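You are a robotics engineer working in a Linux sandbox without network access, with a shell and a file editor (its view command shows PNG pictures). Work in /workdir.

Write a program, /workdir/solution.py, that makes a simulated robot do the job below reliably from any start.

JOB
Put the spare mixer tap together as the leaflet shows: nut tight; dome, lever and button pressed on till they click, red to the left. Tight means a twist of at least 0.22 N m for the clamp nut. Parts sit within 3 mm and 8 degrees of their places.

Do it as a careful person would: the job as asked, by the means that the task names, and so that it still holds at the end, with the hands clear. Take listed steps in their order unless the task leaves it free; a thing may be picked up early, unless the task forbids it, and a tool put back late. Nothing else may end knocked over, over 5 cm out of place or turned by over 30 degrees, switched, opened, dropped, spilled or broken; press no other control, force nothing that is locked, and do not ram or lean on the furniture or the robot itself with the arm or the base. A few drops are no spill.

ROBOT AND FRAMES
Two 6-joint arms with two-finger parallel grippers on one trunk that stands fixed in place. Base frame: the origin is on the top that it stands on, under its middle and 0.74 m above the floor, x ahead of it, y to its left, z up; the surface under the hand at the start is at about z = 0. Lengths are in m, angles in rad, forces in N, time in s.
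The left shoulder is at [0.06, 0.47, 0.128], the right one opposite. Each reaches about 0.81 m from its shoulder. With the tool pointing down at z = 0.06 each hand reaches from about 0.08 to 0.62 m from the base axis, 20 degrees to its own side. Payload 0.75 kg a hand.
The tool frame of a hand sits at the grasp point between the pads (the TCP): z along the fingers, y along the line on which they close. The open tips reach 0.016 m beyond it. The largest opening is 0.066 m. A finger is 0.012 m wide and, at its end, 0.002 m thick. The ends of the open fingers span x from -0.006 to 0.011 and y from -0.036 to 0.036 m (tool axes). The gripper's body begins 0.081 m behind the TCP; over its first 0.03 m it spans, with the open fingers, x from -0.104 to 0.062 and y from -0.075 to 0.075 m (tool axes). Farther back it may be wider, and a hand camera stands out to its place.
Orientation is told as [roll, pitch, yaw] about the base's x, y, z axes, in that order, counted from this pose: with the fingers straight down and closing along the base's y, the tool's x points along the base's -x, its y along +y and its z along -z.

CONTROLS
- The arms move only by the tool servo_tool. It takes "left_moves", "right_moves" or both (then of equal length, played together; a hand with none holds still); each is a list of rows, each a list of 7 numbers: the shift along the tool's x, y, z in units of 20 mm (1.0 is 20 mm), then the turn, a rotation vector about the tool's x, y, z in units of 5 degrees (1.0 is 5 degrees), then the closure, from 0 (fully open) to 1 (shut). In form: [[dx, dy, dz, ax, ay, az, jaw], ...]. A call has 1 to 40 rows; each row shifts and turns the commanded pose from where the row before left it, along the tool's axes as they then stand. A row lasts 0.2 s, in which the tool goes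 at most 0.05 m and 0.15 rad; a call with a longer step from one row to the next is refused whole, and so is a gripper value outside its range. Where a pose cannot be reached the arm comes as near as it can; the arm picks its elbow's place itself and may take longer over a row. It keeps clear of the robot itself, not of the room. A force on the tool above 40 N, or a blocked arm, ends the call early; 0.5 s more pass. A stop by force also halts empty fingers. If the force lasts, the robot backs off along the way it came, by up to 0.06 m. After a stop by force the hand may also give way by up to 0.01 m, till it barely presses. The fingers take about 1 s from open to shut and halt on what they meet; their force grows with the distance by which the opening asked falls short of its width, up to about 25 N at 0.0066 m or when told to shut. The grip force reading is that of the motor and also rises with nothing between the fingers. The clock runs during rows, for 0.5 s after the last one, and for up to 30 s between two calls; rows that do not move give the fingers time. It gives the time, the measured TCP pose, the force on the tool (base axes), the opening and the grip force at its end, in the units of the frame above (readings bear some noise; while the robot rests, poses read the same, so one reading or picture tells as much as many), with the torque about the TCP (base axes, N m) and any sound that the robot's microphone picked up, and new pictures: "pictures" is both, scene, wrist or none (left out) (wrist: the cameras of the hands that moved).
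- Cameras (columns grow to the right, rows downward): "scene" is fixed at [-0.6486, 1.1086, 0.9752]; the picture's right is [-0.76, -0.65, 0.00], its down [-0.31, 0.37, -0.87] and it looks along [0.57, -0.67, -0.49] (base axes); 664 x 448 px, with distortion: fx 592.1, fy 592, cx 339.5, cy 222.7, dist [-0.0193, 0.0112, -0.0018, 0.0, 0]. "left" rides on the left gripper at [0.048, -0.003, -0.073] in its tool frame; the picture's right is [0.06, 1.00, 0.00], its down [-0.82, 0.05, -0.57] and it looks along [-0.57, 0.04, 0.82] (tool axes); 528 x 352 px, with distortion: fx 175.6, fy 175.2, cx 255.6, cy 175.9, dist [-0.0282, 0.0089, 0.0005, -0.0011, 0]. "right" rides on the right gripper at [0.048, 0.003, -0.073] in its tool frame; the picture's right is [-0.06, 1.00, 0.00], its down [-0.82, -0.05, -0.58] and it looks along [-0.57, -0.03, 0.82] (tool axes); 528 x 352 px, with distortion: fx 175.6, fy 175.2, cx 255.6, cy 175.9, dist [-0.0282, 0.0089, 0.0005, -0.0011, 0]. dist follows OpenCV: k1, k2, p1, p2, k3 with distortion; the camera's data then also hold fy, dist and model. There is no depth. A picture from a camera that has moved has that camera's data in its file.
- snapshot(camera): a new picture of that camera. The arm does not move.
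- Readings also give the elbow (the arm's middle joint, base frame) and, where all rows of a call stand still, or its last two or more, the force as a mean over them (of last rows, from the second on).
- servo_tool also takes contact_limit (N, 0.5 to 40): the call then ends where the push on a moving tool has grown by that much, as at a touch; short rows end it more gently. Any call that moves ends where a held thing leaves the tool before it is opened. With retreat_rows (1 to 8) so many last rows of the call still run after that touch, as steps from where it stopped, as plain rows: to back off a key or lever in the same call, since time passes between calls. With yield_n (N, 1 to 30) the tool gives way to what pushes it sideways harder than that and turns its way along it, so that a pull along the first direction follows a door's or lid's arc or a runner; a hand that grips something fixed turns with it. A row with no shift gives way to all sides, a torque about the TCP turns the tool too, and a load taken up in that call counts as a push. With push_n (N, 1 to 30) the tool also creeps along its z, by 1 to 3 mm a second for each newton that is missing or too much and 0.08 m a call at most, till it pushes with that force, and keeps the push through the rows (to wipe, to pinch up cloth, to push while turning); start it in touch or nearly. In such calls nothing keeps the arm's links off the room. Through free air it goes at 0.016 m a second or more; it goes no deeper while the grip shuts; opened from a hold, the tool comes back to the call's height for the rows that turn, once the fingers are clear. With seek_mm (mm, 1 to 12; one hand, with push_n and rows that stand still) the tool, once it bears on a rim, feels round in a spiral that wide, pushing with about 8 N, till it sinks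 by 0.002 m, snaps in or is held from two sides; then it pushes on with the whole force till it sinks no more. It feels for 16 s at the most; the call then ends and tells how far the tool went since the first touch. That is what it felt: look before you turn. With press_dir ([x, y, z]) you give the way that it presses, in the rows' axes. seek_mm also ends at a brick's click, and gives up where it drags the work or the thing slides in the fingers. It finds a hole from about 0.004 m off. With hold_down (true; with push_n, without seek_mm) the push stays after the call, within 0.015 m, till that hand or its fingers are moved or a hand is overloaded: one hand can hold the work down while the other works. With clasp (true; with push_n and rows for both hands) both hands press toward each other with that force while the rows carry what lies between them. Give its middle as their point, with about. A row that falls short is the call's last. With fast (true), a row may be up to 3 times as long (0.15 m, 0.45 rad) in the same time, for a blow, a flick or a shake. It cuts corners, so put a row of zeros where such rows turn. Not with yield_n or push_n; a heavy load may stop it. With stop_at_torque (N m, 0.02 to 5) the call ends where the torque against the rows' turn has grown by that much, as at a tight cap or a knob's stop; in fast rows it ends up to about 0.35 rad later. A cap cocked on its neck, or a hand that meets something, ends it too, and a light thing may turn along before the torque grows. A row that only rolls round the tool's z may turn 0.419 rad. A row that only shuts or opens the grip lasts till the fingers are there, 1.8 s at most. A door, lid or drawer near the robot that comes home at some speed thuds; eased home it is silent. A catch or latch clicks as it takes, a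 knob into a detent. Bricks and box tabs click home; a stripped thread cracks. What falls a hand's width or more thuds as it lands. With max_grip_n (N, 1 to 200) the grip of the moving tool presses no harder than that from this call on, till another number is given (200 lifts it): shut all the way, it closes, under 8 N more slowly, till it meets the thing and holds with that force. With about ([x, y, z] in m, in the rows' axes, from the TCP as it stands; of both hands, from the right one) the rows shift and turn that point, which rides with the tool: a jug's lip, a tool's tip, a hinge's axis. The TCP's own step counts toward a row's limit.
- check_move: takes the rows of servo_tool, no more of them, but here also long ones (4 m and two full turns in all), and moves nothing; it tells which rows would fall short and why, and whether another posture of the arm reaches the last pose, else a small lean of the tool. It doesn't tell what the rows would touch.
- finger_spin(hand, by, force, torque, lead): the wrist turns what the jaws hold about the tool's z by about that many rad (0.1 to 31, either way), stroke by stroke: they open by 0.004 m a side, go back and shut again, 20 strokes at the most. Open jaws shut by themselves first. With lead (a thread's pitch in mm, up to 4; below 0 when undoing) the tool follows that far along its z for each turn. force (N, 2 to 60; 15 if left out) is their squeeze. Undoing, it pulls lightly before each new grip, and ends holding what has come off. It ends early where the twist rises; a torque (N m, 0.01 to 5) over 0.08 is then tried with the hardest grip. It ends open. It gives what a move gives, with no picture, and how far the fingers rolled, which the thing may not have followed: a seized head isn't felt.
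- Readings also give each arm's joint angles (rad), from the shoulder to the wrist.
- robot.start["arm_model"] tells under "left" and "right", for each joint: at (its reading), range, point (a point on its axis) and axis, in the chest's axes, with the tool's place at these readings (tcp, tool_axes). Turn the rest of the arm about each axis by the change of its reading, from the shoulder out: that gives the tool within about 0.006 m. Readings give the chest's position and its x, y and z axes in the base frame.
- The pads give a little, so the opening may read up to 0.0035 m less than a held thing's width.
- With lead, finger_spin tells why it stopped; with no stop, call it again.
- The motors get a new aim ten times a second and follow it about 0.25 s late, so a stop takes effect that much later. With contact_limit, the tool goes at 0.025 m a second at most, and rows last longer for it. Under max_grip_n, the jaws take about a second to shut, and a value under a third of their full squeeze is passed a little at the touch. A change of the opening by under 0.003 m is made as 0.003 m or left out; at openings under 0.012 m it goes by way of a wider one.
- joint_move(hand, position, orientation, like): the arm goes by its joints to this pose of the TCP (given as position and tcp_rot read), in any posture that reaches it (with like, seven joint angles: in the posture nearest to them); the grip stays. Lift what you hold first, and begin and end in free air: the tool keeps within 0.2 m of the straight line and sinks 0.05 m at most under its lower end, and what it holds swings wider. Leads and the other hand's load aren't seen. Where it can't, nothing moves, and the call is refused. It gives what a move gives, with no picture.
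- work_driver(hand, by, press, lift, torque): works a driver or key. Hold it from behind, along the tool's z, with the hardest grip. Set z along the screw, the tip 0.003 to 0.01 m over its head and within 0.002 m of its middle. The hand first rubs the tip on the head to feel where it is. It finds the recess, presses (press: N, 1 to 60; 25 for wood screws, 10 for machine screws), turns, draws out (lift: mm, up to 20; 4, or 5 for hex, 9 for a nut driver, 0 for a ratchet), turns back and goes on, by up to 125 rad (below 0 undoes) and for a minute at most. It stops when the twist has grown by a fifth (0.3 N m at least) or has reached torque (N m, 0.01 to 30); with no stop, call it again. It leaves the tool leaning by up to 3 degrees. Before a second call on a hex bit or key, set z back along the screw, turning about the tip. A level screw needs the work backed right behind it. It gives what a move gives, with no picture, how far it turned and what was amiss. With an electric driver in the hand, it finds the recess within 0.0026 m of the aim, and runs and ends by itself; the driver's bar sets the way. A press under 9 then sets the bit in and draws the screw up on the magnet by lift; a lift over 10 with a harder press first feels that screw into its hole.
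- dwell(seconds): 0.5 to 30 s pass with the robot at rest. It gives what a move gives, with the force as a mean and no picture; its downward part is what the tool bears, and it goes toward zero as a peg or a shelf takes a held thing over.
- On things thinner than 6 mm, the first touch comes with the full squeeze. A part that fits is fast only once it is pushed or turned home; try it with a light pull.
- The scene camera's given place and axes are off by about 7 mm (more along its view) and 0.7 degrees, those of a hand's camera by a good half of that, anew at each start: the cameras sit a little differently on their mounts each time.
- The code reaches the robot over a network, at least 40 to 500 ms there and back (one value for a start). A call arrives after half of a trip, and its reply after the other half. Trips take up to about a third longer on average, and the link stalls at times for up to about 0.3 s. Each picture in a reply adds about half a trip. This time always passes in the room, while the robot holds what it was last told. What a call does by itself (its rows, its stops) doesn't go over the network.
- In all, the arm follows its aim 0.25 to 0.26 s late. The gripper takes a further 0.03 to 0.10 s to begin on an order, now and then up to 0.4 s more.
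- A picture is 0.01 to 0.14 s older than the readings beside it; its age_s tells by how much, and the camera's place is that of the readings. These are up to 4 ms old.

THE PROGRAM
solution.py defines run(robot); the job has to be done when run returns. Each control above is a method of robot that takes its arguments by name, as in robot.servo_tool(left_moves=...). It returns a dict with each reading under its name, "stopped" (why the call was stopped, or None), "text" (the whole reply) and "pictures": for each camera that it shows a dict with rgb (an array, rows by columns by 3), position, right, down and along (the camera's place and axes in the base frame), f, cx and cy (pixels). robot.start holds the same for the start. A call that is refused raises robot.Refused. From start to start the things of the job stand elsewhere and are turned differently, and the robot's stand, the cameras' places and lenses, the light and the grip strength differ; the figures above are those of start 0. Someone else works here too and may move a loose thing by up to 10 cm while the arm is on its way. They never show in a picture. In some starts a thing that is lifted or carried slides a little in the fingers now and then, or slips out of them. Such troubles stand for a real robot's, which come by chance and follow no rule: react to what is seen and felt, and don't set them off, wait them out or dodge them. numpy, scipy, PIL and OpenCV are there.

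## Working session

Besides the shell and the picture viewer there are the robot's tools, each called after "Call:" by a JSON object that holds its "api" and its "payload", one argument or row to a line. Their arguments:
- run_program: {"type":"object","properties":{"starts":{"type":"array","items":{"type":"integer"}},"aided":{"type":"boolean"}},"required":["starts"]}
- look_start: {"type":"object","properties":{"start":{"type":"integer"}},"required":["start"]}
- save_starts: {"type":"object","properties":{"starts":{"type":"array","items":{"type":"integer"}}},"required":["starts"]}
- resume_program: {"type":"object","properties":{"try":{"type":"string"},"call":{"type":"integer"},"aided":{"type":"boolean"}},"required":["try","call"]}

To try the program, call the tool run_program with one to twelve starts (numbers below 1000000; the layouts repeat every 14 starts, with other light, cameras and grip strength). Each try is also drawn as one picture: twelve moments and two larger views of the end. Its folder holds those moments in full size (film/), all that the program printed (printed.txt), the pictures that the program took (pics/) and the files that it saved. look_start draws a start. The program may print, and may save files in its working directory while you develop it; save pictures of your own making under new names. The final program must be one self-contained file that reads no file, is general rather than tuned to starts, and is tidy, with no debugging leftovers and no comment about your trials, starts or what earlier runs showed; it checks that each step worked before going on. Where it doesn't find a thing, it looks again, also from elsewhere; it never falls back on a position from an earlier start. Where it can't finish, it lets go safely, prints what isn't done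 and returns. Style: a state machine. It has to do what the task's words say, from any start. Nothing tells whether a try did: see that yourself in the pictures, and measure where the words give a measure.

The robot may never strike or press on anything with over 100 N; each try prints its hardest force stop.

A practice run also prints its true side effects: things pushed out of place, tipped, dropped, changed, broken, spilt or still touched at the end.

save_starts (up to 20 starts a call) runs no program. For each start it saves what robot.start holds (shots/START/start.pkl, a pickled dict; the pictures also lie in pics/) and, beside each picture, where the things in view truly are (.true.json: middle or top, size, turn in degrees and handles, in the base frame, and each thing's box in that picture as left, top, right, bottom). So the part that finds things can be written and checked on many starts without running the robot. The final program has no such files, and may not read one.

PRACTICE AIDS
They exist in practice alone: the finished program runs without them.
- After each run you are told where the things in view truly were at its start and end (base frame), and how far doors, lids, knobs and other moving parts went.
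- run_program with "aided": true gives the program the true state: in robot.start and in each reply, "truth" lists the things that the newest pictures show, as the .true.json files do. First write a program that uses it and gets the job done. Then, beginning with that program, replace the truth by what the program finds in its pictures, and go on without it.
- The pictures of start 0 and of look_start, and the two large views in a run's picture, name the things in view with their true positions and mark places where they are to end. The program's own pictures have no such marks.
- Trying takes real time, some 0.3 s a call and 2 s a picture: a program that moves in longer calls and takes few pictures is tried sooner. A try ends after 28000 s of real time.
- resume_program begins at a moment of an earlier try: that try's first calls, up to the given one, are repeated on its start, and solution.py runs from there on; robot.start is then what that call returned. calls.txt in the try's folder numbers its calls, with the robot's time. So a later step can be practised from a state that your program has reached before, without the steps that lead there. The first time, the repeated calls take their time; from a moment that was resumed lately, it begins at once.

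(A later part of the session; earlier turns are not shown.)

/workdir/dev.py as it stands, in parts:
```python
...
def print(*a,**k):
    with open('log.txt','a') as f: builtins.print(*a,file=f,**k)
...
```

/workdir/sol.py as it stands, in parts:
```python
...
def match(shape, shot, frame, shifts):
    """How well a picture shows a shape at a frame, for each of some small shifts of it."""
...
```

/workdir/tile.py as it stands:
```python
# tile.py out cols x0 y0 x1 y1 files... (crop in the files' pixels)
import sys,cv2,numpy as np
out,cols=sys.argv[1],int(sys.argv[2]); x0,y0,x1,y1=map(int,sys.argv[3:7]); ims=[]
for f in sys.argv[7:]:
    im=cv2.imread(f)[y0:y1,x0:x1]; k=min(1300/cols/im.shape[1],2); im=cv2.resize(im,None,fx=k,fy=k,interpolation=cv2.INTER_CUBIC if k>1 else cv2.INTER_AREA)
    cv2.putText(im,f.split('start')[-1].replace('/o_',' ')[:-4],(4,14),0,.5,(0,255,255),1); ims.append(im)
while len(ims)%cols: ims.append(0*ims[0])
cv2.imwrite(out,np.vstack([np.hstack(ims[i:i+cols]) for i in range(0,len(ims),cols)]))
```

```bash
cd /workdir && cat src/d_belief.py src/f_track.py src/g_search.py x5.py dev.py; cat sm.sh lg.sh; ls runs | tail
```

```text
# ---------------------------------------------------------------- what is believed

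class Belief:
    """Mean and covariance of all errors: those of the arms and of the things' places."""

    SIZE = 84

    def __init__(self):
        self.mean, self.cov, self.used = np.zeros(self.SIZE), np.zeros((self.SIZE, self.SIZE)), 0

    def add(self, sigmas):
        slot = slice(self.used, self.used + len(sigmas))
        self.used = slot.stop
        self.reset(slot, sigmas)
        return slot

    def save(self):
        return self.mean.copy(), self.cov.copy()

    def restore(self, saved):
        self.mean, self.cov = saved[0].copy(), saved[1].copy()

    def reset(self, slot, sigmas):
        self.mean[slot] = self.cov[slot] = self.cov[:, slot] = 0
        self.loosen(slot, sigmas)

    def loosen(self, slot, sigmas):
        self.cov[slot, slot] += np.diag(np.square(sigmas))

    def fade(self, slot, keep, sigmas):
        self.mean[slot] *= keep
        self.cov[slot] *= keep
        self.cov[:, slot] *= keep
        self.loosen(slot, np.sqrt(1 - keep ** 2) * np.array(sigmas))

    def gain(self, jacobian, information):
        spread = self.cov @ jacobian.T
        return spread @ np.linalg.inv(np.eye(len(jacobian)) + information @ jacobian @ spread)

    def narrow(self, jacobian, information):
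        self.cov -= self.gain(jacobian, information) @ information @ jacobian @ self.cov
        self.cov = (self.cov + self.cov.T) / 2

    def measure(self, jacobian, surprise, sigmas):
        information = np.diag(1 / np.square(sigmas))
        self.mean += self.gain(jacobian, information) @ information @ surprise
        self.narrow(jacobian, information)


def doubt(across, height=None, tilt=0.0, yaw=0.0):
    """Standard deviations of a pose."""
    return np.array([across, across, across if height is None else height, tilt, tilt, yaw])


class Thing:
    """Something with a shape that lies on the table, or rides on a hand or on another thing."""

    def __init__(self, belief, name, shape, score):
        self.belief, self.name, self.shape = belief, name, shape
        self.score = score      # the least match that counts as a sighting
        self.slot = belief.add(np.zeros(6))
        self.parent = self.base = None

    @property
    def known(self):
        return self.base is not None

    def put(self, base, sigmas, parent=None):
        self.base, self.parent = base, parent
        self.belief.reset(self.slot, sigmas)

    def forget(self):
        self.put(None, np.zeros(6))

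    def loosen(self, sigmas):
        self.belief.loosen(self.slot, sigmas)

    def local(self):
        return self.base @ nudge(self.belief.mean[self.slot])

    def pose(self):
        return self.parent.pose() @ self.local() if self.parent else self.local()

    def jacobian(self):
        result = self.parent.jacobian() if self.parent else np.zeros((6, Belief.SIZE))
        result[:, self.slot] += twist_map(self.pose())
        return result

    def hand_over(self, parent, sigmas):
        """Lets the thing ride on another parent from where it is now."""
        frame, jacobian = self.pose(), self.jacobian()
        if parent:
            jacobian = jacobian - parent.jacobian()
        change = np.eye(Belief.SIZE)
        change[self.slot] = np.linalg.solve(twist_map(frame), jacobian)
        self.belief.cov = change @ self.belief.cov @ change.T
        self.belief.mean[self.slot] = 0
        self.base, self.parent = inverse(parent.pose()) @ frame if parent else frame, parent
        self.loosen(sigmas)


# ---------------------------------------------------------------- following outlines

class Outline:
    """A thing's edges as a picture should show them, and how they move when the thing does."""

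    def __init__(self, thing, shot, others):
        camera, frame = shot.hand.camera(), thing.pose()
        to_camera = inverse(camera) @ frame
        points, tangents, looks, number = thing.shape.outline(inverse(to_camera)[:3, 3])
        self.possible = len(points)
        near = placed(to_camera, points)
        spots = shot.pixels(near)
        seen = shot.shows(spots) & (near[:, 2] > 25)
        for other in others:
            if other is not thing and other.known and other.shape.tubes and seen.any():
                to_other = inverse(other.pose())
                inside, eye = placed(to_other @ frame, points), placed(to_other, camera[:3, 3])
                for tube in other.shape.tubes:
                    seen &= ~tube.hides(inside, eye, 0.5 if other.parent is not thing.parent else -0.2)
        self.points, self.spots, self.looks, self.number = points[seen], spots[seen], looks[seen], number[seen]
        self.tangents = tangents[seen]
        slopes = np.stack([shot.pixels(near[seen] + 0.01 * axis) - self.spots for axis in to_camera[:3, :3].T], 1) / 0.01
        self.inward = unit(np.einsum("nk,nki->ni", self.tangents, slopes))[:, ::-1] * [1, -1]
        pull = np.einsum("nki,ni->nk", slopes, self.inward)
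        self.motion = np.c_[pull, np.cross(self.points, pull)]
        self.jacobian = np.linalg.solve(twist_map(frame), thing.jacobian() - shot.hand.camera_jacobian())


def normal_equations(motion, offsets, weights, number):
    """Least squares in which each edge may lie a little to one side as a whole."""
    information, pull = motion.T @ (motion * weights[:, None]), motion.T @ (weights * offsets)
    for edge in np.unique(number):
        w = weights * (number == edge)
        common, total = motion.T @ w, w.sum() + 1 / 0.25 ** 2
        information -= np.outer(common, common) / total
        pull -= common * (w @ offsets) / total
    return information, pull


def track(thing, shot, others, least):
    """Fits a thing's outline to a picture.  Returns the share of it that was found, or None if it is out of view.

    The belief takes the fit over only if that share is at least the given one."""
    belief = thing.belief
    prior = belief.mean.copy()
    for turn, width in enumerate((1.8, 1.3, 1.0)):
        outline = Outline(thing, shot, others)
        if len(outline.spots) < 14:
            belief.mean = prior
            return None
        motion, jacobian = outline.motion, outline.jacobian
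        covariance = jacobian @ belief.cov @ jacobian.T
        spread = np.sqrt(np.maximum(((motion @ covariance) * motion).sum(1), 0)).max() if turn == 0 else 0
        profiles = shot.profiles(outline.spots, outline.inward, outline.looks, int(min(3 * spread + 4, 45)))
        step = best_guess(profiles, motion, covariance) if spread > 0.7 else np.zeros(6)
        offsets, strength = nearest_peaks(profiles, motion @ step, width)
        drift = jacobian @ (prior - belief.mean)
        for _ in range(3):
            found = strength ** 2 / (strength ** 2 + 5.0 ** 2) / (1 + ((offsets - motion @ step) / (0.55 * width)) ** 2) ** 2
            information, pull = normal_equations(motion, offsets, found / 0.45 ** 2, outline.number)
            change = belief.gain(jacobian, information) @ (pull - information @ drift)
            step = drift + jacobian @ change
        belief.mean = prior + change
    share = np.mean((strength > 3) & (np.abs(offsets - motion @ step) < 0.8))
    if share >= least:
        belief.narrow(jacobian, information)
    else:
        belief.mean = prior
    return share


def follow(thing, shot, others, least, slips):
    """Tracks a thing where it should be and, if it fits badly, as if it had slipped a little or a lot."""
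    belief = thing.belief
    before = belief.save()
    share = track(thing, shot, others, least)
    best = belief.save()
    for slip, enough in zip(slips, (0.8, least + 0.05)):
        if share is None or share >= enough:
            break
        belief.restore(before)
        thing.loosen(slip)
        needed = max(share, least) + 0.1
        loose = track(thing, shot, others, needed) or 0
        if loose >= needed:
            share, best = loose, belief.save()
    belief.restore(best)
    return share


def calibrate(shot):
    """Finds how the camera sits on its hand from the outline of the open fingers."""
    hand, belief = shot.hand, shot.hand.belief
    edges = [line(a, b, "dark") for corners in finger_corners(hand.opening) for a, b in zip(corners, corners[1:])]
    points, tangents = np.vstack([e.points for e in edges]), np.vstack([e.tangents for e in edges])
    shade = np.log(np.minimum(shot.image.max(2), 110) + 10)

    def project():
        to_camera = inverse(hand.mount())
        spots = shot.pixels(placed(to_camera, points))
        slopes = np.stack([shot.pixels(placed(to_camera, points + 0.01 * axis)) - spots for axis in np.eye(3)], 1) / 0.01
        return spots, slopes, unit(np.einsum("nk,nki->ni", tangents, slopes))[:, ::-1] * [1, -1]

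    prior = belief.mean.copy()
    shift = belief.mean[hand.mounting][:3]
    for span in (14, 3):
        spots, slopes, inward = project()
        grid = np.stack(np.meshgrid(*[np.linspace(-span, span, 17)] * 3), -1).reshape(-1, 3)
        moved = spots - np.einsum("gk,nki->gni", grid, slopes)
        contrast = np.clip(sample(shade, moved - 2 * inward) - sample(shade, moved + 2 * inward), 0, 0.7)
        shift += grid[contrast.mean(1).argmax()]
    jacobian = np.eye(Belief.SIZE)[hand.mounting]
    for width in (2.0, 1.2, 1.0):
        spots, slopes, inward = project()
        pull = -np.einsum("nki,ni->nk", slopes, inward)
        motion = np.c_[pull, np.cross(points - hand.mount()[:3, 3], pull)]
        offsets, strength = nearest_peaks(shot.profiles(spots, inward, ["dark"] * len(spots), 4), 0 * spots[:, 0], width)
        weights = (strength > 5) / (1 + (offsets / (0.55 * width)) ** 2) ** 2 / 0.6 ** 2
        information = motion.T @ (motion * weights[:, None])
        surprise = motion.T @ (weights * offsets) - information @ jacobian @ (prior - belief.mean)
        belief.mean = prior + belief.gain(jacobian, information) @ surprise
    belief.narrow(jacobian, information)




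# ---------------------------------------------------------------- searching a picture

def match(shape, shot, frame, shifts):
    """How well a picture shows a shape at a frame, for each of some small shifts of it."""
    back = inverse(shot.hand.camera())
    to_camera = back @ frame
    eye, shifts = inverse(to_camera)[:3, 3], np.float32(shifts @ back[:3, :3].T)[:, None]
    points, _, looks, number = shape.visible(shape.paints, eye)
    spots = shot.pixels(np.float32(placed(to_camera, points)) + shifts)
    paints = [sample(shot.evidence(looks[number == k][0]), spots[:, number == k]).mean(1) for k in np.unique(number)]
    score = 0.5 * sum(paints) / len(shape.paints) + np.zeros(len(shifts))
    if shape.edges:
        points, tangents, _, _ = shape.outline(eye)
        near = placed(to_camera, points)
        along = shot.pixels(placed(to_camera, points + 0.01 * tangents)) - shot.pixels(near)
        angles = 2 * np.arctan2(along[:, 1], along[:, 0])
        grain = sample(shot.grain, shot.pixels(np.float32(near) + shifts))
        score += (grain[..., 0] @ np.cos(angles) + grain[..., 1] @ np.sin(angles)) / max(len(points), 1)
    return score


def key_seen(shot, frame):
    """From -1 to 1, whether a cartridge in this pose shows its key; 0 if that side is turned away."""
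    to_camera = inverse(shot.hand.camera()) @ frame
    eye = inverse(to_camera)[:3, 3]
    if -eye[1] < 0.4 * np.linalg.norm(eye):
        return 0.0
    strips = [[(x, -18.5, z) for z in range(18, 35, 2)] for x in (-2, -1, 0, 1, 2)]
    return sample(shot.evidence("grey white glare"), shot.pixels(placed(to_camera, strips))).mean(1).max()


def square(half, count):
    """Level shifts on a grid."""
    steps = np.linspace(-half, half, count)
    return np.stack(np.meshgrid(steps, steps, [0]), -1).reshape(-1, 3)


def search(shape, shot, floor, middle, radius):
    """The best few scores and poses of a shape that stands upright within a radius of a point.

    floor gives the heights at which it would stand."""
    core, back = shape.core(), inverse(shot.hand.camera())
    step, slack = (2.5, 2.0) if core.edges else (12.5, 50.0)
    cell = square((50 - step) / 2, int(50 / step))
    rings = int(radius / 50 + 0.5)
    places, scores = [], []
    for centre in square(50 * rings, 2 * rings + 1) + middle * [1, 1, 0]:
        near = placed(back, centre + cell)
        if np.hypot(*(centre - middle)[:2]) < radius + 35 and shot.shows(shot.pixels(near)).any() and near[:, 2].min() > 60:
            places.append(centre + cell + UP * floor(centre + cell)[:, None])
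            scores.append(match(core, shot, pose(places[-1].mean(0)), places[-1] - places[-1].mean(0)))
    if not places:
        return []
    places, scores, found = np.vstack(places), np.concatenate(scores), []
    yaws = np.arange(0, 2 * np.pi, 0.06) if len(core.edges) < len(shape.edges) else np.zeros(1)
    while len(found) < 3 and scores.max() > (0.3 if core.edges else 0.1):
        place = places[scores.argmax()]
        scores[np.linalg.norm(places - place, axis=1) < 25 + 2 * slack] = 0
        turns, shifts = yaws, square(slack, 3 if core.edges else 11)
        for _ in range(3):
            table = np.array([match(shape, shot, pose(place) @ turned(yaw), shifts) for yaw in turns])
            best, shift = np.unravel_index(table.argmax(), table.shape)
            place, yaw = place + shifts[shift], turns[best]
            spacing = shifts[1, 1] - shifts[0, 1] + shifts[1, 0] - shifts[0, 0]
            turns, shifts = yaw + np.diff(turns[:2]).sum() * np.linspace(-1, 1, min(len(turns), 5)), square(spacing, 5)
        found.append((table.max(), pose(place) @ turned(yaw)))
    return sorted(found, key=lambda item: -item[0])


def sight(thing, shot, frame, sigmas):
    """Takes a thing to stand at a frame, as near as a search of this picture tells."""
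    thing.put(frame, doubt(60, 0, 0, 0.5) + sigmas)
    relative = np.linalg.solve(twist_map(frame), thing.jacobian() - shot.hand.camera_jacobian())
    ray = unit(placed(inverse(frame), shot.hand.camera()[:3, 3]))
    across = 3.0 if thing.shape.tubes else 8.0
    thing.belief.measure(np.vstack([(np.eye(3) - np.outer(ray, ray)) @ relative[:3], relative[5]]), np.zeros(4),
                         [across, across, across, 0.06])


# ---- dev tracing
RESUME=None
def trace(job,robot):
    g=globals()
    def p(*a): print(len(robot.log)-1+robot.first,f"t={robot.last.get('time_s',0):.0f}",*a)
    def truth(t):
        c=[u for u in robot.last.get('truth',[]) if SH.get(u['name']) is (BODY if t is job.tap else t.shape)]
        if not c or not t.known: return ''
        u=min(c,key=lambda u:np.linalg.norm(np.array(u['centre'])*1e3-t.pose()[:3,3]))
        if 'yaw' not in u: return ''
        e=difference(t.pose(),truth_pose(u))*DEG
        return '%s err %s y%.0f true z%.0f tilt%s'%(t.name.split()[-1],e[:3].round(1),e[5],u['foot_top_z'][0]*1e3,u.get('tilt'))
    shares={}
    f0=g['follow']
    def follow(thing,*a):
        q=f0(thing,*a)
        if q is not None: shares[thing.name.split()[0 if 'tray' in thing.name else -1]]=round(float(q),2)
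        return q
    g['follow']=follow
    u0=Bench.update
    def update(b,shot):
        shares.clear(); r=u0(b,shot); t=job.piece; rel=''
        if t.known and job.tap.known and np.hypot(*(t.pose()-job.tap.pose())[:2,3])<20:
            e=inverse(job.tap.pose())@t.pose(); rel='ON %s y%.1f t%.1f'%(e[:3,3].round(1),np.degrees(yaw_of(e)),np.degrees(tilt_of(e)))
        p('look',shot.hand.side[0],' '.join(f'{k}:{v}' for k,v in shares.items()),rel,'|',truth(t),'|',truth(job.tap) if rel else '')
        cv2.imwrite(f'o_{len(robot.log)-1+robot.first:03d}.jpg',draw(shot,b.things),[1,80]); return r
    Bench.update=update
    s0=g['search']
    def search(shape,*a):
        r=s0(shape,*a); p('search',[(round(float(s),2),*map(int,f[:2,3]),int(np.degrees(yaw_of(f)))) for s,f in r]); return r
    g['search']=search
    o0=Bench.spot_on_tap
    def spot_on_tap(b,*a):
        r=o0(b,*a); p('ON TAP? %.2f'%r,b.piece.local()[:3,3] if b.piece.known else ''); return r
    Bench.spot_on_tap=spot_on_tap
    k0=g['key_seen']
    def key_seen(*a):
        r=k0(*a)
        if r: p('key %.2f'%r)
        return r
    g['key_seen']=key_seen
    m0=Hand.move
    def move(h,*goals,**k):
        r=m0(h,*goals,**k)
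        if k.get('onward'):
            e=difference(h.pose(),goals[-1]); o=heading(h.outward(h.pose()[:3,3])); F=np.array(robot.last[h.side+'_force'])
            p('   step z%.1f e[%.1f %.1f %.1f] lead %.1f op %.1f F[%.0f %.0f]'%(job.lowest(h.pose()),e[:3]@o,e[:3]@np.cross(UP,o),e[2],h.lead(),h.opening,F@o,F[2]),'lean %.0f roll %.0f'%(np.degrees(np.arccos(-h.pose()[2,2])),np.degrees(wrap(tool_yaw(h.pose())-h.outward(h.pose()[:3,3])))),np.round(robot.last[h.side+'_ft_torque'][2],2) if 'stop_at_torque' in k else '')
        return r
    Hand.move=move
    g0=Hand.grip
    def grip(h,*a):
        g0(h,*a); p('grip',a,'->',h.opening)
    Hand.grip=grip
    while job.state is not State.DONE and not (STOP and STOP(job)):
        p('==',job.part.name,job.state.name); _P(open(f'ck_{len(robot.log)-1+robot.first:03d}.pkl','wb')).dump(job)
        job.step()
    p('== END waiting',len(job.waiting))
STOP=None
def run(robot):
    robot=Log(robot)
    try: trace(restore(RESUME,robot) if RESUME else Job(robot),robot)
    except Exception: print(traceback.format_exc()); builtins.print(traceback.format_exc()[-300:])
    finally: robot.save()
# ---- dev harness
import pickle,time,os,traceback,builtins
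def print(*a,**k):
    with open('log.txt','a') as f: builtins.print(*a,file=f,**k)
if not os.getcwd().startswith('/workdir/runs'): print=builtins.print
np.set_printoptions(precision=2,suppress=True,linewidth=220)
SH={'tap body':BODY,'base seal':SEAL,'chrome plinth':PLINTH,'bearing ring':RING,'swivel spout':SPOUT,'tap cartridge':CARTRIDGE,'clamp nut':NUT,'chrome dome':DOME,'tap lever':LEVER,'index button':BUTTON,'green tray':tray('green'),'yellow tray':tray('yellow')}
OFF={'swivel spout':62.5,'tap lever':32.5,'tap cartridge':1.5}
def truth_pose(t):
    return pose((t['centre'][0]*1e3,t['centre'][1]*1e3,t['foot_top_z'][0]*1e3))@turned(np.radians(t['yaw']))@pose((0,OFF.get(t['name'],0),0))
def extra(r): return [l for l in r['text'].split('\n') if not l.startswith(('time_s','left_','right_','chest','stops so far'))and 'joints allow' not in l and l.strip()]
class Log:
    def __init__(s,robot):
        s._r=robot; s.start=robot.start; s.Refused=robot.Refused; s.log=[('start',{},s.pack(robot.start),None)]; s.note=None; s.last=robot.start
    def pack(s,r):
        r=dict(r); r['pictures']={c:{**p,'rgb':cv2.imencode('.png',p['rgb'])[1]} for c,p in (r.get('pictures') or {}).items() if c!='scene'}; return r
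    def __getattr__(s,n):
        f=getattr(s._r,n)
        def g(**k):
            r=f(**k); s.log.append((n,k,s.pack(r),s.note)); s.last=r
            if extra(r): print('   >>',len(s.log)-1,n,extra(r))
            return r
        return g
    def save(s): pickle.dump(s.log,open('log.pkl','wb'))
def load_log(run):
    L=pickle.load(open(run+'/log.pkl','rb'))
    for e in L:
        for p in (e[2].get('pictures') or {}).values():
            if p['rgb'].ndim<3: p['rgb']=cv2.imdecode(p['rgb'],1)
    return L
def draw(shot,things,k=2):
    im=cv2.resize(shot.rgb[...,::-1],None,fx=k,fy=k,interpolation=cv2.INTER_CUBIC)
    for t in things:
        if t.known:
            for u in Outline(t,shot,things).spots: cv2.circle(im,(int((u[0]+.5)*k*16),int((u[1]+.5)*k*16)),6*k,(255,0,255),-1,cv2.LINE_AA,4)
    return im
def truth_things(B,truth,sig=.4):
    order=['green tray','yellow tray','tap body']; things=[]
    for t in sorted(truth,key=lambda t:order.index(t['name']) if t['name'] in order else 9):
        if t['name'] in SH and 'yaw' in t:
            th=Thing(B,t['name'],SH[t['name']],0); th.put(truth_pose(t),doubt(sig if t['name'] not in OFF else 1,.1,.001,.006)); things.append(th)
    return things
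DEG=np.array([1,1,1,57.3,57.3,57.3])
class _P(pickle.Pickler):
    def persistent_id(s,o):
        if isinstance(o,Log): return ('robot',)
        if isinstance(o,Enum): return ('enum',type(o).__name__,o.name)
        if isinstance(o,type) and globals().get(o.__name__) is o and o.__module__==Log.__module__: return ('g',o.__name__)
        if isinstance(o,Shape):
            for k,v in globals().items():
                if v is o: return ('g',k)
        if type(o).__name__=='Part':
            return ('part',[i for i,p in enumerate(PARTS) if p is o][0])
class _U(pickle.Unpickler):
    def persistent_load(s,k):
        return s.robot if k[0]=='robot' else globals()[k[1]][k[2]] if k[0]=='enum' else PARTS[k[1]] if k[0]=='part' else globals()[k[1]]
def checkpoint(job,robot,what=''):
    n=len(robot.log)-1+robot.first; _P(open(f'ck_{n:03d}.pkl','wb')).dump(job); print('CHECKPOINT',n,what)
def restore(path,robot):
    u=_U(open(path,'rb')); u.robot=robot; robot.first=int(path.split('_')[-1][:-4]); return u.load()
Log.first=0
#!/bin/bash
# summary of runs: sm.sh 059
for d in /workdir/runs/$1_start*; do echo "## ${d##*start}: $(grep '== END' $d/log.txt | cut -d' ' -f1,2,5,6) | $(awk '/ == /{n=$1} /^[a-zT]/{print n": "$0}' $d/log.txt | sed 's/stopped in row [0-9]* //; s/; the commanded.*//; s/ where it should be//' | cut -c1-90 | head -${2:-6} | tr '\n' ';')"; done
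#!/bin/bash
# lg.sh run from to : compact log
awk -v a=$2 -v b=$3 '{ if ($1+0>0 || $1=="0") n=$1 } n>=a && n<=b' runs/$1/log.txt | sed 's/ | body err.*//; s/ t=[0-9]* */ /; s/step //; s/green:/g/; s/yellow:/y/; s/  */ /g; s/; the commanded.*//; s/ | *$//' | cut -c1-${4:-150}
056_start1
057_start1
058_start0
058_start11
058_start3
058_start5
059_start0
059_start11
059_start3
059_start5
```

```bash
cd /workdir && ./sm.sh 059 12; grep -n '==' runs/059_start3/log.txt | cut -d: -f2- | awk '{printf "%s %s %s %s; ", $1,$2,$(NF-1),$NF}'
```

```text
## 0: 597 t=1048 waiting 4 | 167: lower bearing ring, set: the lower bearing ring is not seen;238: lower bearing ring, carry: the lower bearing ring is not seen;491: clamp nut, carry: the tap is out of reach with this grip;491: clamp nut, carry: the tap is out of reach with this grip;522: clamp nut, carry: the tap is out of reach with this grip;522: clamp nut, carry: the tap is out of reach with this grip;549: clamp nut, carry: the tap is out of reach with this grip;549: clamp nut, carry: the tap is out of reach with this grip;579: clamp nut, carry: the tap is out of reach with this grip;579: clamp nut, carry: the tap is out of reach with this grip;591: clamp nut, pick: the clamp nut is not seen;
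## 11: 296 t=653 waiting 10 | 71: base seal, check: it is not seen on the tap;148: base seal, set: it is not seen on the tap;171: base seal, find: the base seal is nowhere to be seen;233: base seal, find: the base seal is nowhere to be seen;
## 3: 629 t=1217 waiting 0 | 224: upper bearing ring, set: the upper bearing ring is not seen;257: upper bearing ring, carry: the upper bearing ring is not seen;
## 5: 329 t=670 waiting 8 | 140: lower bearing ring, set: the lower bearing ring is not seen;222: lower bearing ring, carry: the lower bearing ring is not seen;234: lower bearing ring, pick: the fingers do not hold it;262: lower bearing ring, carry: the tap is out of reach with this grip;262: lower bearing ring, carry: the tap is out of reach with this grip;286: lower bearing ring, carry: the tap is out of reach with this grip;286: lower bearing ring, carry: the tap is out of reach with this grip;297: lower bearing ring, pick: the fingers do not hold it;326: lower bearing ring, carry: (left hand): the held thing left the tool;
0 t=0 seal SURVEY; 0 t=0 seal FIND; 5 t=14 seal PICK; 26 t=55 seal CARRY; 28 t=60 seal SET; 45 t=86 seal FASTEN; 64 t=123 seal CHECK; 67 t=128 plinth FIND; 78 t=153 plinth PICK; 92 t=178 plinth CARRY; 94 t=184 plinth SET; 119 t=226 plinth FASTEN; 119 t=226 plinth CHECK; 122 t=230 ring FIND; 125 t=238 ring PICK; 139 t=262 ring CARRY; 141 t=268 ring SET; 160 t=302 ring FASTEN; 160 t=302 ring CHECK; 163 t=306 spout FIND; 165 t=311 spout PICK; 178 t=336 spout CARRY; 180 t=342 spout SET; 203 t=381 spout FASTEN; 203 t=381 spout CHECK; 206 t=386 ring FIND; 208 t=390 ring PICK; 222 t=416 ring CARRY; 224 t=420 ring SET; 257 t=473 ring RECOVER; 257 t=473 ring CARRY; 259 t=476 ring RECOVER; 267 t=494 ring FIND; 269 t=498 ring PICK; 282 t=520 ring CARRY; 284 t=526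 ring SET; 300 t=553 ring FASTEN; 300 t=553 ring CHECK; 303 t=557 cartridge FIND; 306 t=565 cartridge PICK; 326 t=601 cartridge CARRY; 328 t=607 cartridge SET; 356 t=649 cartridge FASTEN; 373 t=680 cartridge CHECK; 376 t=684 nut FIND; 378 t=689 nut PICK; 392 t=715 nut CARRY; 394 t=721 nut SET; 421 t=763 nut FASTEN; 471 t=925 nut CHECK; 474 t=930 dome FIND; 476 t=936 dome PICK; 490 t=960 dome CARRY; 492 t=966 dome SET; 508 t=994 dome FASTEN; 520 t=1015 dome CHECK; 523 t=1020 lever FIND; 527 t=1030 lever PICK; 541 t=1055 lever CARRY; 543 t=1062 lever SET; 557 t=1086 lever FASTEN; 571 t=1109 lever CHECK; 574 t=1114 button FIND; 577 t=1122 button PICK; 590 t=1147 button CARRY; 593 t=1158 button SET; 609 t=1182 button FASTEN; 624 t=1207 button CHECK; 627 t=1212 button CLEAR; 629 t=1217 waiting 0; 
```

```bash
cd /workdir && ls runs/059_start3 | head -20; python3 - <<'E'
import pickle
s=pickle.load(open('shots/3/start.pkl','rb'))
print(s['text'][:3000])
E
```

```text
calls.txt
ck_000.pkl
ck_005.pkl
ck_026.pkl
ck_028.pkl
ck_045.pkl
ck_064.pkl
ck_067.pkl
ck_078.pkl
ck_092.pkl
ck_094.pkl
ck_119.pkl
ck_122.pkl
ck_125.pkl
ck_139.pkl
ck_141.pkl
ck_160.pkl
ck_163.pkl
ck_165.pkl
ck_178.pkl
time_s: 0.0
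left_position: [0.321, 0.1505, 0.2274]
left_tcp_rot: [0.009, 0.007, 0.0]
left_force: [0.2, -0.3, -0.1]
left_ft_torque: [0.01, 0.01, 0.03]
left_grip_width: 0.066
left_gripper_force: 0.0
left_joint angles: [0.885, 0.19, 0.0, 1.326, 0.0, 1.635, 0.885]
left_elbow: [0.1331, 0.381, 0.411]
right_position: [0.3229, -0.1462, 0.2275]
right_tcp_rot: [-0.009, 0.009, 0.0]
right_force: [-0.8, 0.0, -0.2]
right_ft_torque: [-0.02, -0.01, -0.01]
right_grip_width: 0.066
right_gripper_force: 0.0
right_joint angles: [0.888, 0.208, 0.0, 1.304, 0.002, 1.644, 0.888]
right_elbow: [0.136, -0.3771, 0.4091]
chest position: [0.0, -0.0001, 0.1279]
chest axes: [[1.0, 0.0, 0.0], [0.0, 1.0, 0.0], [0.0, 0.0, 1.0]]
```

```bash
cd /workdir && ./lg.sh 059_start3 222 258; echo; ./lg.sh 059_start5 138 175
```

```text
222 look l g1.0 ring:0.86 | ring err [ 1.3 -1.3 0. ] y90 true z57 tilt0
222 == upper bearing ring CARRY
224 look l y0.93 body:0.64 ring:0.81 ON [ -0.4 -1.2 140.6] y111.3 t0.2 | ring err [-0.5 -0.6 1.6] y90 true z139 tilt1
224 == upper bearing ring SET
226 look l y0.93 body:0.6 ring:0.81 ON [ -0.7 0.9 126.4] y110.5 t0.6 | ring err [-0.8 -0.8 1.4] y90 true z125 tilt1
227 z111.5 e[-0.1 0.5 -1.5] lead 2.8 op 52.2 F[-2 -2] lean 1 roll -1 
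228 look l y0.91 body:0.59 ring:0.75 ON [ -0.3 0. 114.5] y110.3 t0.2 | ring err [-0.7 -0.6 1.5] y90 true z113 tilt1
229 z111.6 e[-0.3 0.1 0.6] lead 3.5 op 52.2 F[-15 -6] lean 1 roll -1 
230 look l y0.91 body:0.58 ring:0.78 ON [ -0.2 -0.1 114.8] y110.2 t0.2 | ring err [-0.9 -0.5 0.8] y90 true z114 tilt1
231 z105.2 e[0.2 -0.7 0.3] lead 4.0 op 52.2 F[-8 -3] lean 1 roll -0 
232 z97.9 e[0.3 0.1 4.7] lead 8.7 op 52.2 F[-13 -3] lean 1 roll -0 
233 z96.9 e[0.8 -0.0 3.0] lead 11.7 op 52.2 F[11 12] lean 1 roll -0 
234 z96.3 e[0.8 -0.0 3.4] lead 15.1 op 52.2 F[8 9] lean 1 roll -0 
236 look l y0.91 body:0.65 ring:0.6 ON [ -1.5 -0. 116.7] y110.1 t16.4 | ring err [ 0.2 -0.5 9.6] y91 true z107 tilt16
237 z114.9 e[1.0 -0.2 3.6] lead 1.6 op 52.2 F[11 1] lean 18 roll 0 
238 look l y0.9 body:0.57 ring:0.79 ON [ 1. 0.7 119.1] y111.0 t1.2 | ring err [-0. -1.7 0.1] y90 true z119 tilt2
239 z111.2 e[-0.8 -1.5 2.3] lead 3.9 op 52.2 F[-2 -2] lean 17 roll -0 
240 look l y0.93 body:0.6 ring:0.9 ON [ 0.6 -2.1 117.2] y110.2 t0.3 | ring err [-1. -0.6 0.1] y89 true z117 tilt0
241 z106.6 e[0.5 -0.1 -0.6] lead 3.4 op 52.2 F[-10 -4] lean 17 roll -0 
242 z103.4 e[0.2 0.3 1.3] lead 4.6 op 52.2 F[1 -0] lean 17 roll -0 
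243 z94.7 e[1.5 0.2 3.3] lead 7.9 op 52.1 F[3 2] lean 18 roll -0 
244 z94.0 e[1.7 0.3 3.3] lead 11.2 op 52.1 F[1 3] lean 18 roll -0 
245 z92.7 e[0.9 -0.0 2.7] lead 13.8 op 52.1 F[-11 -2] lean 17 roll -0 
247 look l y0.93 body:0.56 ring:0.55 ON [ 0.3 0.6 120.7] y110.8 t15.0 | ring err [-0.6 0.4 9.6] y92 true z111 tilt19
248 z110.0 e[1.7 0.3 1.0] lead 2.7 op 52.1 F[12 2] lean 33 roll 2 
249 look l y0.83 body:0.62 ring:0.74 ON [ 0.3 0.4 117.8] y112.3 t3.6 | ring err [-1.3 0.6 2.7] y91 true z115 tilt4
250 z105.7 e[-1.4 -0.0 -0.1] lead 2.4 op 52.1 F[7 1] lean 36 roll 2 
251 look l y0.85 body:0.66 ring:0.82 ON [ 0. -0.9 114. ] y112.4 t0.5 | ring err [-1.3 0.6 -0.1] y91 true z114 tilt1
252 z106.8 e[0.4 0.1 1.9] lead 4.4 op 52.1 F[2 -1] lean 36 roll 2 
253 z99.8 e[-0.2 -1.2 -0.0] lead 4.3 op 52.1 F[-4 -2] lean 36 roll 1 
254 z93.4 e[0.5 1.3 5.5] lead 9.7 op 51.3 F[-3 2] lean 37 roll 2 
255 z92.9 e[1.2 1.1 3.6] lead 13.3 op 51.0 F[3 6] lean 36 roll 2 
257 look l y0.9 body:0.62 ring:0.27 ON [ 0.9 1. 119.4] y112.9 t0.3 | ring err [-1.6 0.3 11.3] y93 true z108 tilt21
upper bearing ring, set: the upper bearing ring is not seen where it should be
257 == upper bearing ring RECOVER
257 == upper bearing ring CARRY

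138 look l g0.81 ring:0.66 | ring err [-3.1 3.5 0.2] y88 true z56 tilt0
138 == lower bearing ring CARRY
140 look l y0.92 body:0.66 ring:0.82 ON [ -0.1 -0.9 143.8] y-39.5 t0.7 | ring err [-1.1 1.9 2. ] y88 true z142 tilt1
140 == lower bearing ring SET
142 look l y0.89 body:0.65 ring:0.87 ON [ 1.2 -0.8 122.6] y-39.3 t0.5 | ring err [-0.9 1.7 1.8] y89 true z121 tilt1
143 z110.9 e[-1.4 0.6 -2.4] lead -1.5 op 51.1 F[-5 -6] lean 5 roll 0 
144 look l y0.91 body:0.58 ring:0.84 ON [ 0.2 1.6 114. ] y-39.3 t0.4 | ring err [-1.2 1. 1.2] y89 true z113 tilt1
145 z113.6 e[-0.3 -0.2 2.4] lead 1.3 op 51.1 F[-17 -8] lean 6 roll 0 
146 look l y0.88 body:0.65 ring:0.84 ON [ -0.2 0. 116.9] y-39.4 t0.1 | ring err [-1.5 1.4 1. ] y89 true z116 tilt1
147 z105.0 e[-0.1 -0.3 -0.2] lead 1.5 op 51.1 F[-15 -6] lean 6 roll 0 
148 z99.3 e[0.6 0.2 6.3] lead 7.9 op 50.8 F[3 3] lean 6 roll 0 
149 z99.1 e[0.6 0.1 3.8] lead 11.8 op 50.8 F[19 11] lean 6 roll 0 
150 z99.0 e[0.7 0.2 3.9] lead 15.8 op 50.8 F[0 5] lean 6 roll 0 
152 look l y0.78 body:0.66 ring:0.73 ON [ -0.8 -0.2 120.2] y-39.3 t13.5 | ring err [-1. 2.1 9.3] y90 true z111 tilt14
153 z111.2 e[0.5 1.9 -2.2] lead 1.3 op 50.8 F[17 4] lean 20 roll -0 
154 look l y0.91 body:0.63 ring:0.74 ON [ 1.5 0.4 113.1] y-39.3 t0.1 | ring err [-1.3 2. 0.3] y90 true z113 tilt1
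155 z110.1 e[-0.8 -0.1 -1.3] lead -0.1 op 50.8 F[13 2] lean 20 roll -0 
156 look l y0.91 body:0.64 ring:0.75 ON [ -0.4 0.9 112.8] y-39.3 t0.2 | ring err [-2.5 1.5 -0. ] y90 true z113 tilt1
157 z110.2 e[-1.0 -0.2 -0.1] lead -0.2 op 50.8 F[-6 -4] lean 20 roll -0 
158 z112.4 e[0.2 -0.2 3.1] lead 2.9 op 50.8 F[-14 -5] lean 20 roll -0 
159 z104.9 e[0.3 0.1 -0.4] lead 2.6 op 50.8 F[-12 -6] lean 20 roll -0 
160 z99.3 e[1.6 0.0 6.3] lead 9.0 op 50.8 F[3 2] lean 21 roll -0 
161 z97.5 e[0.8 0.0 2.2] lead 11.3 op 50.8 F[-15 -5] lean 20 roll -0 
162 z97.5 e[0.8 0.1 4.0] lead 15.3 op 50.8 F[2 5] lean 20 roll -1 
164 look l y0.89 body:0.62 ring:0.55 ON [ -0.5 0.3 118.5] y-39.3 t8.1 | ring err [-2.6 1.1 6.6] y91 true z112 tilt15
165 z113.9 e[0.2 -1.6 -1.0] lead 1.6 op 50.8 F[-7 -4] lean 28 roll 1 
166 look l y0.86 body:0.69 ring:0.82 ON [ -0.8 1.1 117.5] y-37.5 t6.5 | ring err [-3.1 2.9 4.7] y91 true z113 tilt7
167 z111.4 e[1.9 0.7 0.8] lead 2.6 op 50.8 F[12 1] lean 35 roll 1 
168 look l y0.91 body:0.66 ring:0.8 ON [ 1.7 -1.5 114.5] y-37.4 t0.4 | ring err [-2.6 2.5 -0.3] y91 true z115 tilt0
169 z108.4 e[0.1 1.5 -1.1] lead 1.3 op 50.8 F[14 2] lean 35 roll 1 
170 z108.4 e[0.1 -0.6 -0.1] lead 1.2 op 50.8 F[14 2] lean 35 roll 1 
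171 z103.6 e[-1.2 -1.6 -1.0] lead 0.2 op 50.8 F[7 -2] lean 35 roll 0 
172 z96.1 e[-0.1 0.4 4.5] lead 4.7 op 50.8 F[-7 -3] lean 35 roll 1 
173 z93.8 e[0.1 -0.3 1.7] lead 6.4 op 50.8 F[1 1] lean 35 roll 1 
174 z79.3 e[-0.1 0.2 -2.5] lead 3.9 op 50.8 F[-3 -2] lean 35 roll 1 
175 z69.0 e[-0.3 0.0 1.7] lead 5.5 op 50.8 F[-12 -3] lean 35 roll 1 
```

```bash
cd /workdir && cat > bias.py <<'E'
import sys,re,glob,numpy as np,pickle
np.set_printoptions(precision=2,suppress=True)
rows={}
for d in sum([sorted(glob.glob(f'runs/{a}_start*')) for a in sys.argv[1:]],[]):
    L=pickle.load(open(d+'/log.pkl','rb')); st=None; last=None
    first=int(open(d+'/log.txt').readline().split()[0])
    for l in open(d+'/log.txt'):
        m=re.match(r'(\d+) t=\d+ == (.*) (\w+)$',l)
        if m: part,st=m.group(2),m.group(3); n=0
        m=re.match(r'(\d+) t=\d+ look (\w).* ON \[(.*?)\].*\| \w+ err \[(.*?)\].*tilt(\d+) \| body err \[(.*?)\]',l)
        if m and st=='SET':
            n+=1
            if n in(2,3):
                e=np.array(m.group(4).split(),float)-np.array(m.group(6).split(),float)
                side='left' if m.group(2)=='l' else 'right'
                r=L[int(m.group(1))-first][2]; a=np.array(r['pictures'][side]['along']); a[2]=0; a/=np.linalg.norm(a)
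                rows.setdefault(part,[]).append((e@a,e@np.cross([0,0,1],a)*(1 if side=='left' else -1),e[2]))
for p,v in rows.items():
    v=np.array(v); print(f'{p:20s}',len(v),'mean',v.mean(0),'sd',v.std(0))
E
python3 bias.py 058 059; python3 - <<'E'
import pickle
L=pickle.load(open('/workdir/runs/059_start3/log.pkl','rb'))
print([t for t in L[230][2]['truth'] if 'ring' in t['name'] or 'body' in t['name']])
E
python3 tile.py v/a.png 2 250 150 800 600 runs/059_start3/o_230.jpg runs/059_start3/o_236.jpg runs/059_start5/o_146.jpg runs/059_start5/o_152.jpg
```

```text
base seal            14 mean [-0.39 -0.01  1.  ] sd [0.4  0.49 0.55]
chrome plinth        11 mean [ 0.97 -0.75  0.05] sd [0.29 0.27 0.57]
lower bearing ring   12 mean [-0.67  0.43  1.28] sd [0.26 0.47 0.44]
swivel spout         6 mean [-0.57  0.18  0.83] sd [0.41 0.36 0.5 ]
upper bearing ring   8 mean [-1.14  0.75  1.28] sd [0.52 0.38 0.67]
cartridge            6 mean [ 1.15 -0.56 -1.98] sd [0.54 0.39 0.77]
clamp nut            4 mean [ 1.19 -0.31 -0.88] sd [0.58 0.14 0.56]
chrome dome          2 mean [0.12 0.56 0.4 ] sd [0.06 0.2  0.3 ]
lever                2 mean [ 2.81  0.66 -1.85] sd [0.1  0.23 0.35]
index button         2 mean [-0.12  0.26  2.6 ] sd [0.15 0.16 0.1 ]
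[{'name': 'tap body', 'centre': [0.282, 0.0, 0.054], 'size': [0.18, 0.14, 0.108], 'yaw': -130.0, 'tilt': 0, 'foot_top_z': [0.0, 0.108]}, {'name': 'bearing ring', 'centre': [0.282, -0.001, 0.117], 'size': [0.051, 0.051, 0.005], 'yaw': -111.0, 'tilt': 1, 'foot_top_z': [0.114, 0.12]}, {'name': 'bearing ring', 'centre': [0.282, -0.001, 0.049], 'size': [0.051, 0.051, 0.005], 'yaw': -125.0, 'tilt': 1, 'foot_top_z': [0.046, 0.052]}]
```

View /workdir/v/a.png

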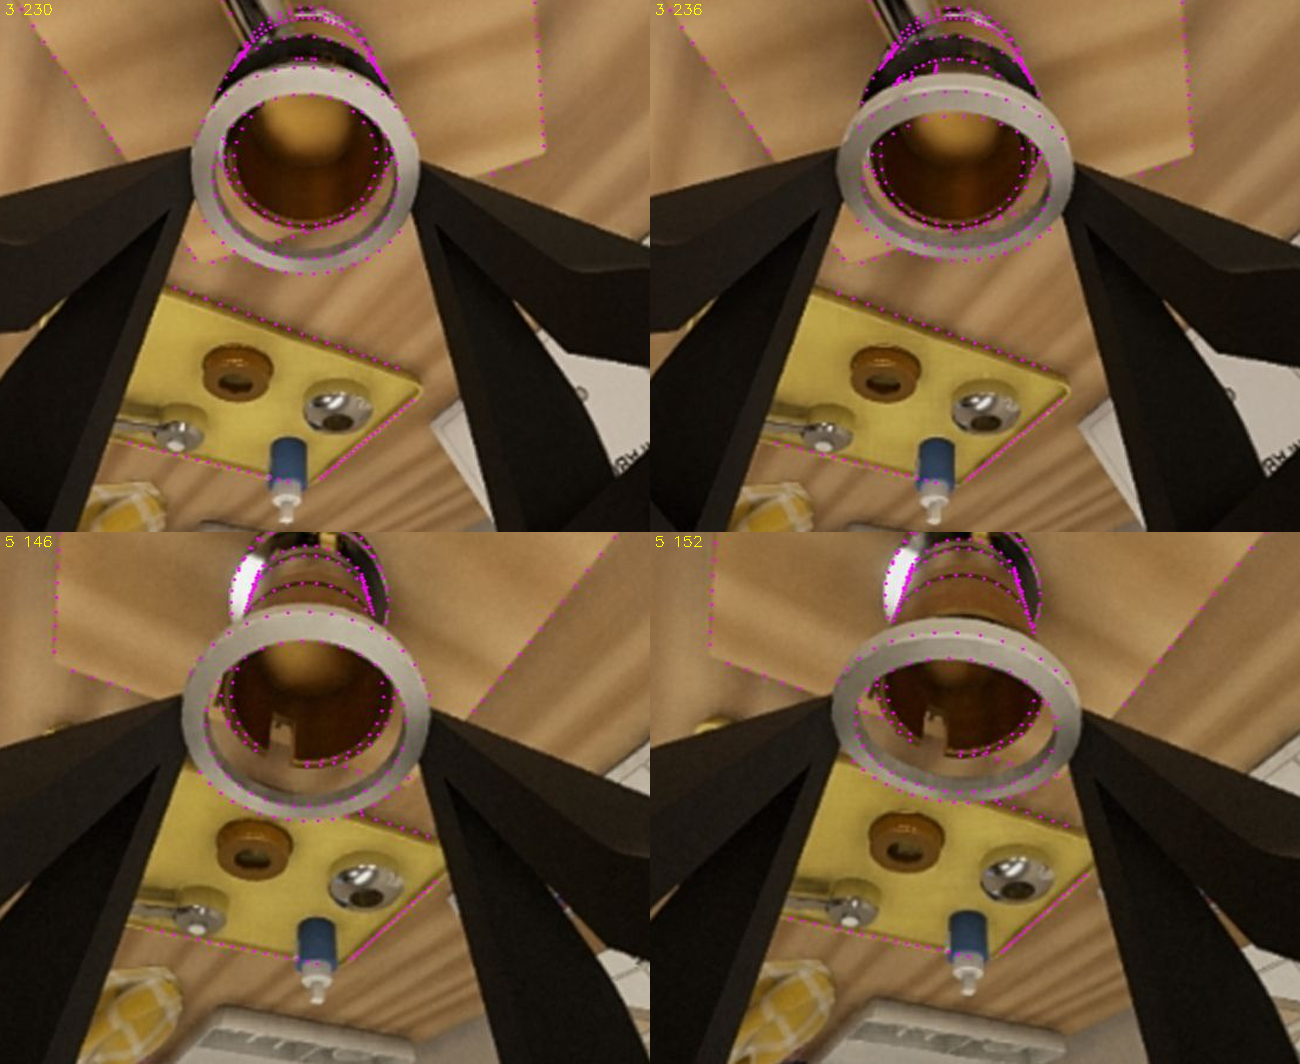

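```bash
cd /workdir && cat replay.py t7.py; ./lg.sh 059_start11 20 75 175
```

```text
"""replay(module, run, ck, until): runs the job of a module on the logged replies of a run"""
import numpy as np
class End(Exception): pass
class Fake:
    class Refused(Exception): pass
    def __init__(s,L,i,until): s.L=L; s.i=i; s.until=until; s.start=L[0][2]
    def servo_tool(s,**k):
        s.i+=1
        if s.i>=min(len(s.L),s.until): raise End
        s.last=s.L[s.i][2]; return s.last
def replay(M,run,until=9999,hook=None):
    L=M.load_log(run); r=Fake(L,0,until); job=M.Job(r)
    if hook: hook(job,r)
    try:
        while job.state is not M.State.DONE: job.step()
    except End: pass
    return job
import sys; sys.path.insert(0,'bak'); import solution_058 as M; from replay import *; import collections
M.print=lambda *a:0
S=collections.defaultdict(list); rnd=np.random.default_rng(0); cnt=[0]
def hook(job,r):
    u0=M.Bench.update
    def update(b,shot):
        f=u0(b,shot); t=b.tap
        if f[t] is not None and np.linalg.norm((shot.hand.pose()-t.pose())[:2,3])<40:
            cnt[0]+=1
            if cnt[0]%2: return f
            sv=b.belief.save(); base=t.base; n=len(b.seated)
            for k in range(3):
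                t.base=M.pose(M.heading(rnd.uniform(0,7))*rnd.uniform(20,100))@base
                for j,sig in enumerate((2,4,10)):
                    t.loosen(M.doubt(sig,0,0,.012*sig)); S[j].append(M.track(t,shot,b.things,9) or 0); b.belief.restore(sv)
            t.base=base
            if b.piece.parent is not b.piece and n>0 and cnt[0]%4==0 and b.piece.parent is not shot.hand:
                f2=M.search(t.shape,shot,lambda p:0*p[:,0],np.array([340.,0,0]),500)
                print(n,[(round(float(s),2),int(np.linalg.norm((p-t.pose())[:2,3])),int(np.degrees(M.wrap(M.yaw_of(p)-M.yaw_of(t.pose()))))) for s,p in f2])
        return f
    M.Bench.update=update
replay(M,'runs/058_start11',480,hook)
for j in S: print(j,len(S[j]),np.percentile(S[j],[50,90,97,100]).round(2))
20 z28.7 e[0.3 0.5 2.0] lead 0.3 op 20.1 F[4 2] lean 15 roll 6 
21 z15.7 e[-0.3 1.3 -0.4] lead -0.1 op 20.1 F[-3 -1] lean 15 roll 5 
22 z15.5 e[-0.8 -0.9 -0.6] lead -0.8 op 20.1 F[-3 -4] lean 15 roll 6 
23 z16.1 e[-0.7 -0.4 -0.0] lead -0.8 op 20.1 F[0 -3] lean 15 roll 6 
24 look l g0.85 body:0.84 seal:0.78 | seal err [ 1.3 -2.2 11. ] y80 true z1 tilt17
25 grip (0, 15) -> 5.0
27 z62.3 e[0.4 0.5 0.6] lead -1.5 op 5.0 F[-1 -2] lean 15 roll 6 
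28 look l g0.79 body:0.8 seal:0.88 | seal err [ 1.6 -2. 2.9] y82 true z62 tilt5
28 == base seal CARRY
30 look l y0.97 body:0.78 seal:0.81 ON [ -2.1 -1. 144.1] y-92.9 t0.7 | seal err [ 1.5 -1.1 1.2] y82 true z143 tilt2
30 == base seal SET
32 look l y0.92 body:0.8 seal:0.77 ON [ -1.1 -0.2 122.7] y-92.8 t0.2 | seal err [ 1.3 -0.7 0.8] y82 true z122 tilt1
33 z115.1 e[-0.4 0.9 1.1] lead 1.7 op 5.0 F[1 -1] lean 11 roll -18 
34 look l y0.92 body:0.84 seal:0.82 ON [ 0.9 -0.3 117. ] y-92.6 t0.1 | seal err [ 2.2 -0.7 1.1] y82 true z116 tilt1
35 z112.1 e[-0.3 0.7 0.1] lead 2.0 op 5.0 F[23 6] lean 11 roll -18 
36 look l y0.92 body:0.85 seal:0.86 ON [ 0.9 -0.2 113.9] y-92.5 t0.1 | seal err [ 2. -0.6 1. ] y82 true z113 tilt1
37 z108.3 e[1.4 0.8 -2.7] lead -0.8 op 5.0 F[23 4] lean 11 roll -18 
38 z108.8 e[-1.1 -0.1 -1.2] lead -2.0 op 5.0 F[14 2] lean 10 roll -18 
39 z111.2 e[0.7 0.1 1.2] lead -0.8 op 5.0 F[-7 -4] lean 11 roll -18 
40 z106.8 e[0.1 -1.5 0.8] lead -0.0 op 5.0 F[13 1] lean 11 roll -18 
41 z104.7 e[-1.5 -1.4 -0.3] lead -0.4 op 5.0 F[-17 -8] lean 10 roll -18 
42 grip (14,) -> 13.6
45 look l g1.0 y0.9 body:0.74 seal:0.47 ON [ 0.5 -0.8 106.3] y-92.8 t6.4 | seal err [ 4.2 -2.1 17.4] y82 true z89 tilt28
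45 == base seal FASTEN
48 look r g0.95 body:0.72 seal:0.27 ON [ 0.5 -0.8 106.4] y-92.8 t6.4 | seal err [ 5.7 -1. 17.5] y82 true z89 tilt28
50 look r g0.93 body:0.72 seal:0.31 ON [ 0.5 -0.8 106.4] y-92.8 t6.4 | seal err [ 5.7 -1.2 17.5] y82 true z89 tilt28
51 z115.0 e[-0.1 -0.9 -2.1] lead 2.0 op 45.9 F[-20 -6] lean 5 roll -4 
52 z113.3 e[-0.0 -0.8 0.2] lead 2.2 op 45.9 F[-7 -3] lean 5 roll -4 
53 z98.3 e[-0.0 -0.2 -3.0] lead -0.7 op 45.9 F[16 3] lean 5 roll -4 
54 z93.9 e[0.6 1.4 7.6] lead 6.8 op 46.2 F[22 12] lean 6 roll -4 
55 z91.7 e[-0.1 0.3 1.7] lead 8.5 op 45.9 F[2 2] lean 5 roll -4 
56 z77.8 e[-1.0 0.8 -1.9] lead 6.6 op 46.2 F[-24 -5] lean 5 roll -4 
57 z69.6 e[1.3 0.8 3.8] lead 10.4 op 46.2 F[-6 2] lean 5 roll -4 
58 z61.8 e[0.2 0.0 -3.8] lead 6.6 op 46.2 F[8 2] lean 5 roll -4 
59 z44.2 e[-1.2 -0.4 -5.6] lead 1.0 op 46.2 F[11 0] lean 4 roll -4 
60 z37.6 e[-0.6 -0.8 5.5] lead 6.3 op 45.9 F[-1 3] lean 5 roll -4 
61 z37.6 e[0.7 -0.6 4.0] lead 10.3 op 45.9 F[-21 -1] lean 5 roll -4 
62 z37.4 e[1.2 -0.6 3.7] lead 14.0 op 45.9 F[-14 3] lean 6 roll -4 
63 z37.4 e[1.2 -0.6 4.1] lead 18.1 op 45.9 F[4 10] lean 6 roll -4 
64 z37.5 e[1.2 -0.6 4.0] lead 22.0 op 46.2 F[-11 7] lean 6 roll -4 
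65 z37.4 e[1.3 -0.6 4.0] lead 25.9 op 45.9 F[-0 12] lean 5 roll -4 
66 z37.5 e[1.2 -0.5 4.0] lead 29.8 op 45.9 F[9 17] lean 6 roll -4 
67 z37.5 e[1.1 -0.5 4.0] lead 33.7 op 45.9 F[-6 14] lean 6 roll -4 
68 z37.4 e[1.2 -0.5 4.0] lead 37.6 op 45.9 F[4 19] lean 5 roll -4 
69 z37.5 e[1.2 -0.4 4.0] lead 41.5 op 45.9 F[-13 16] lean 6 roll -4 
70 z37.5 e[1.0 -0.4 4.1] lead 45.4 op 45.9 F[-6 20] lean 5 roll -4 
71 == base seal CHECK
74 look r g0.83 y1.0 body:0.85 seal:0.14 ON [ 0. -0. 32.] y-92.8 t0.0 | seal err [ 70.1 31.5 -68. ] y104 true z100 tilt85
base seal, check: it is not seen on the tap
74 == base seal RECOVER
75 grip (80.0,) -> 66.0
```

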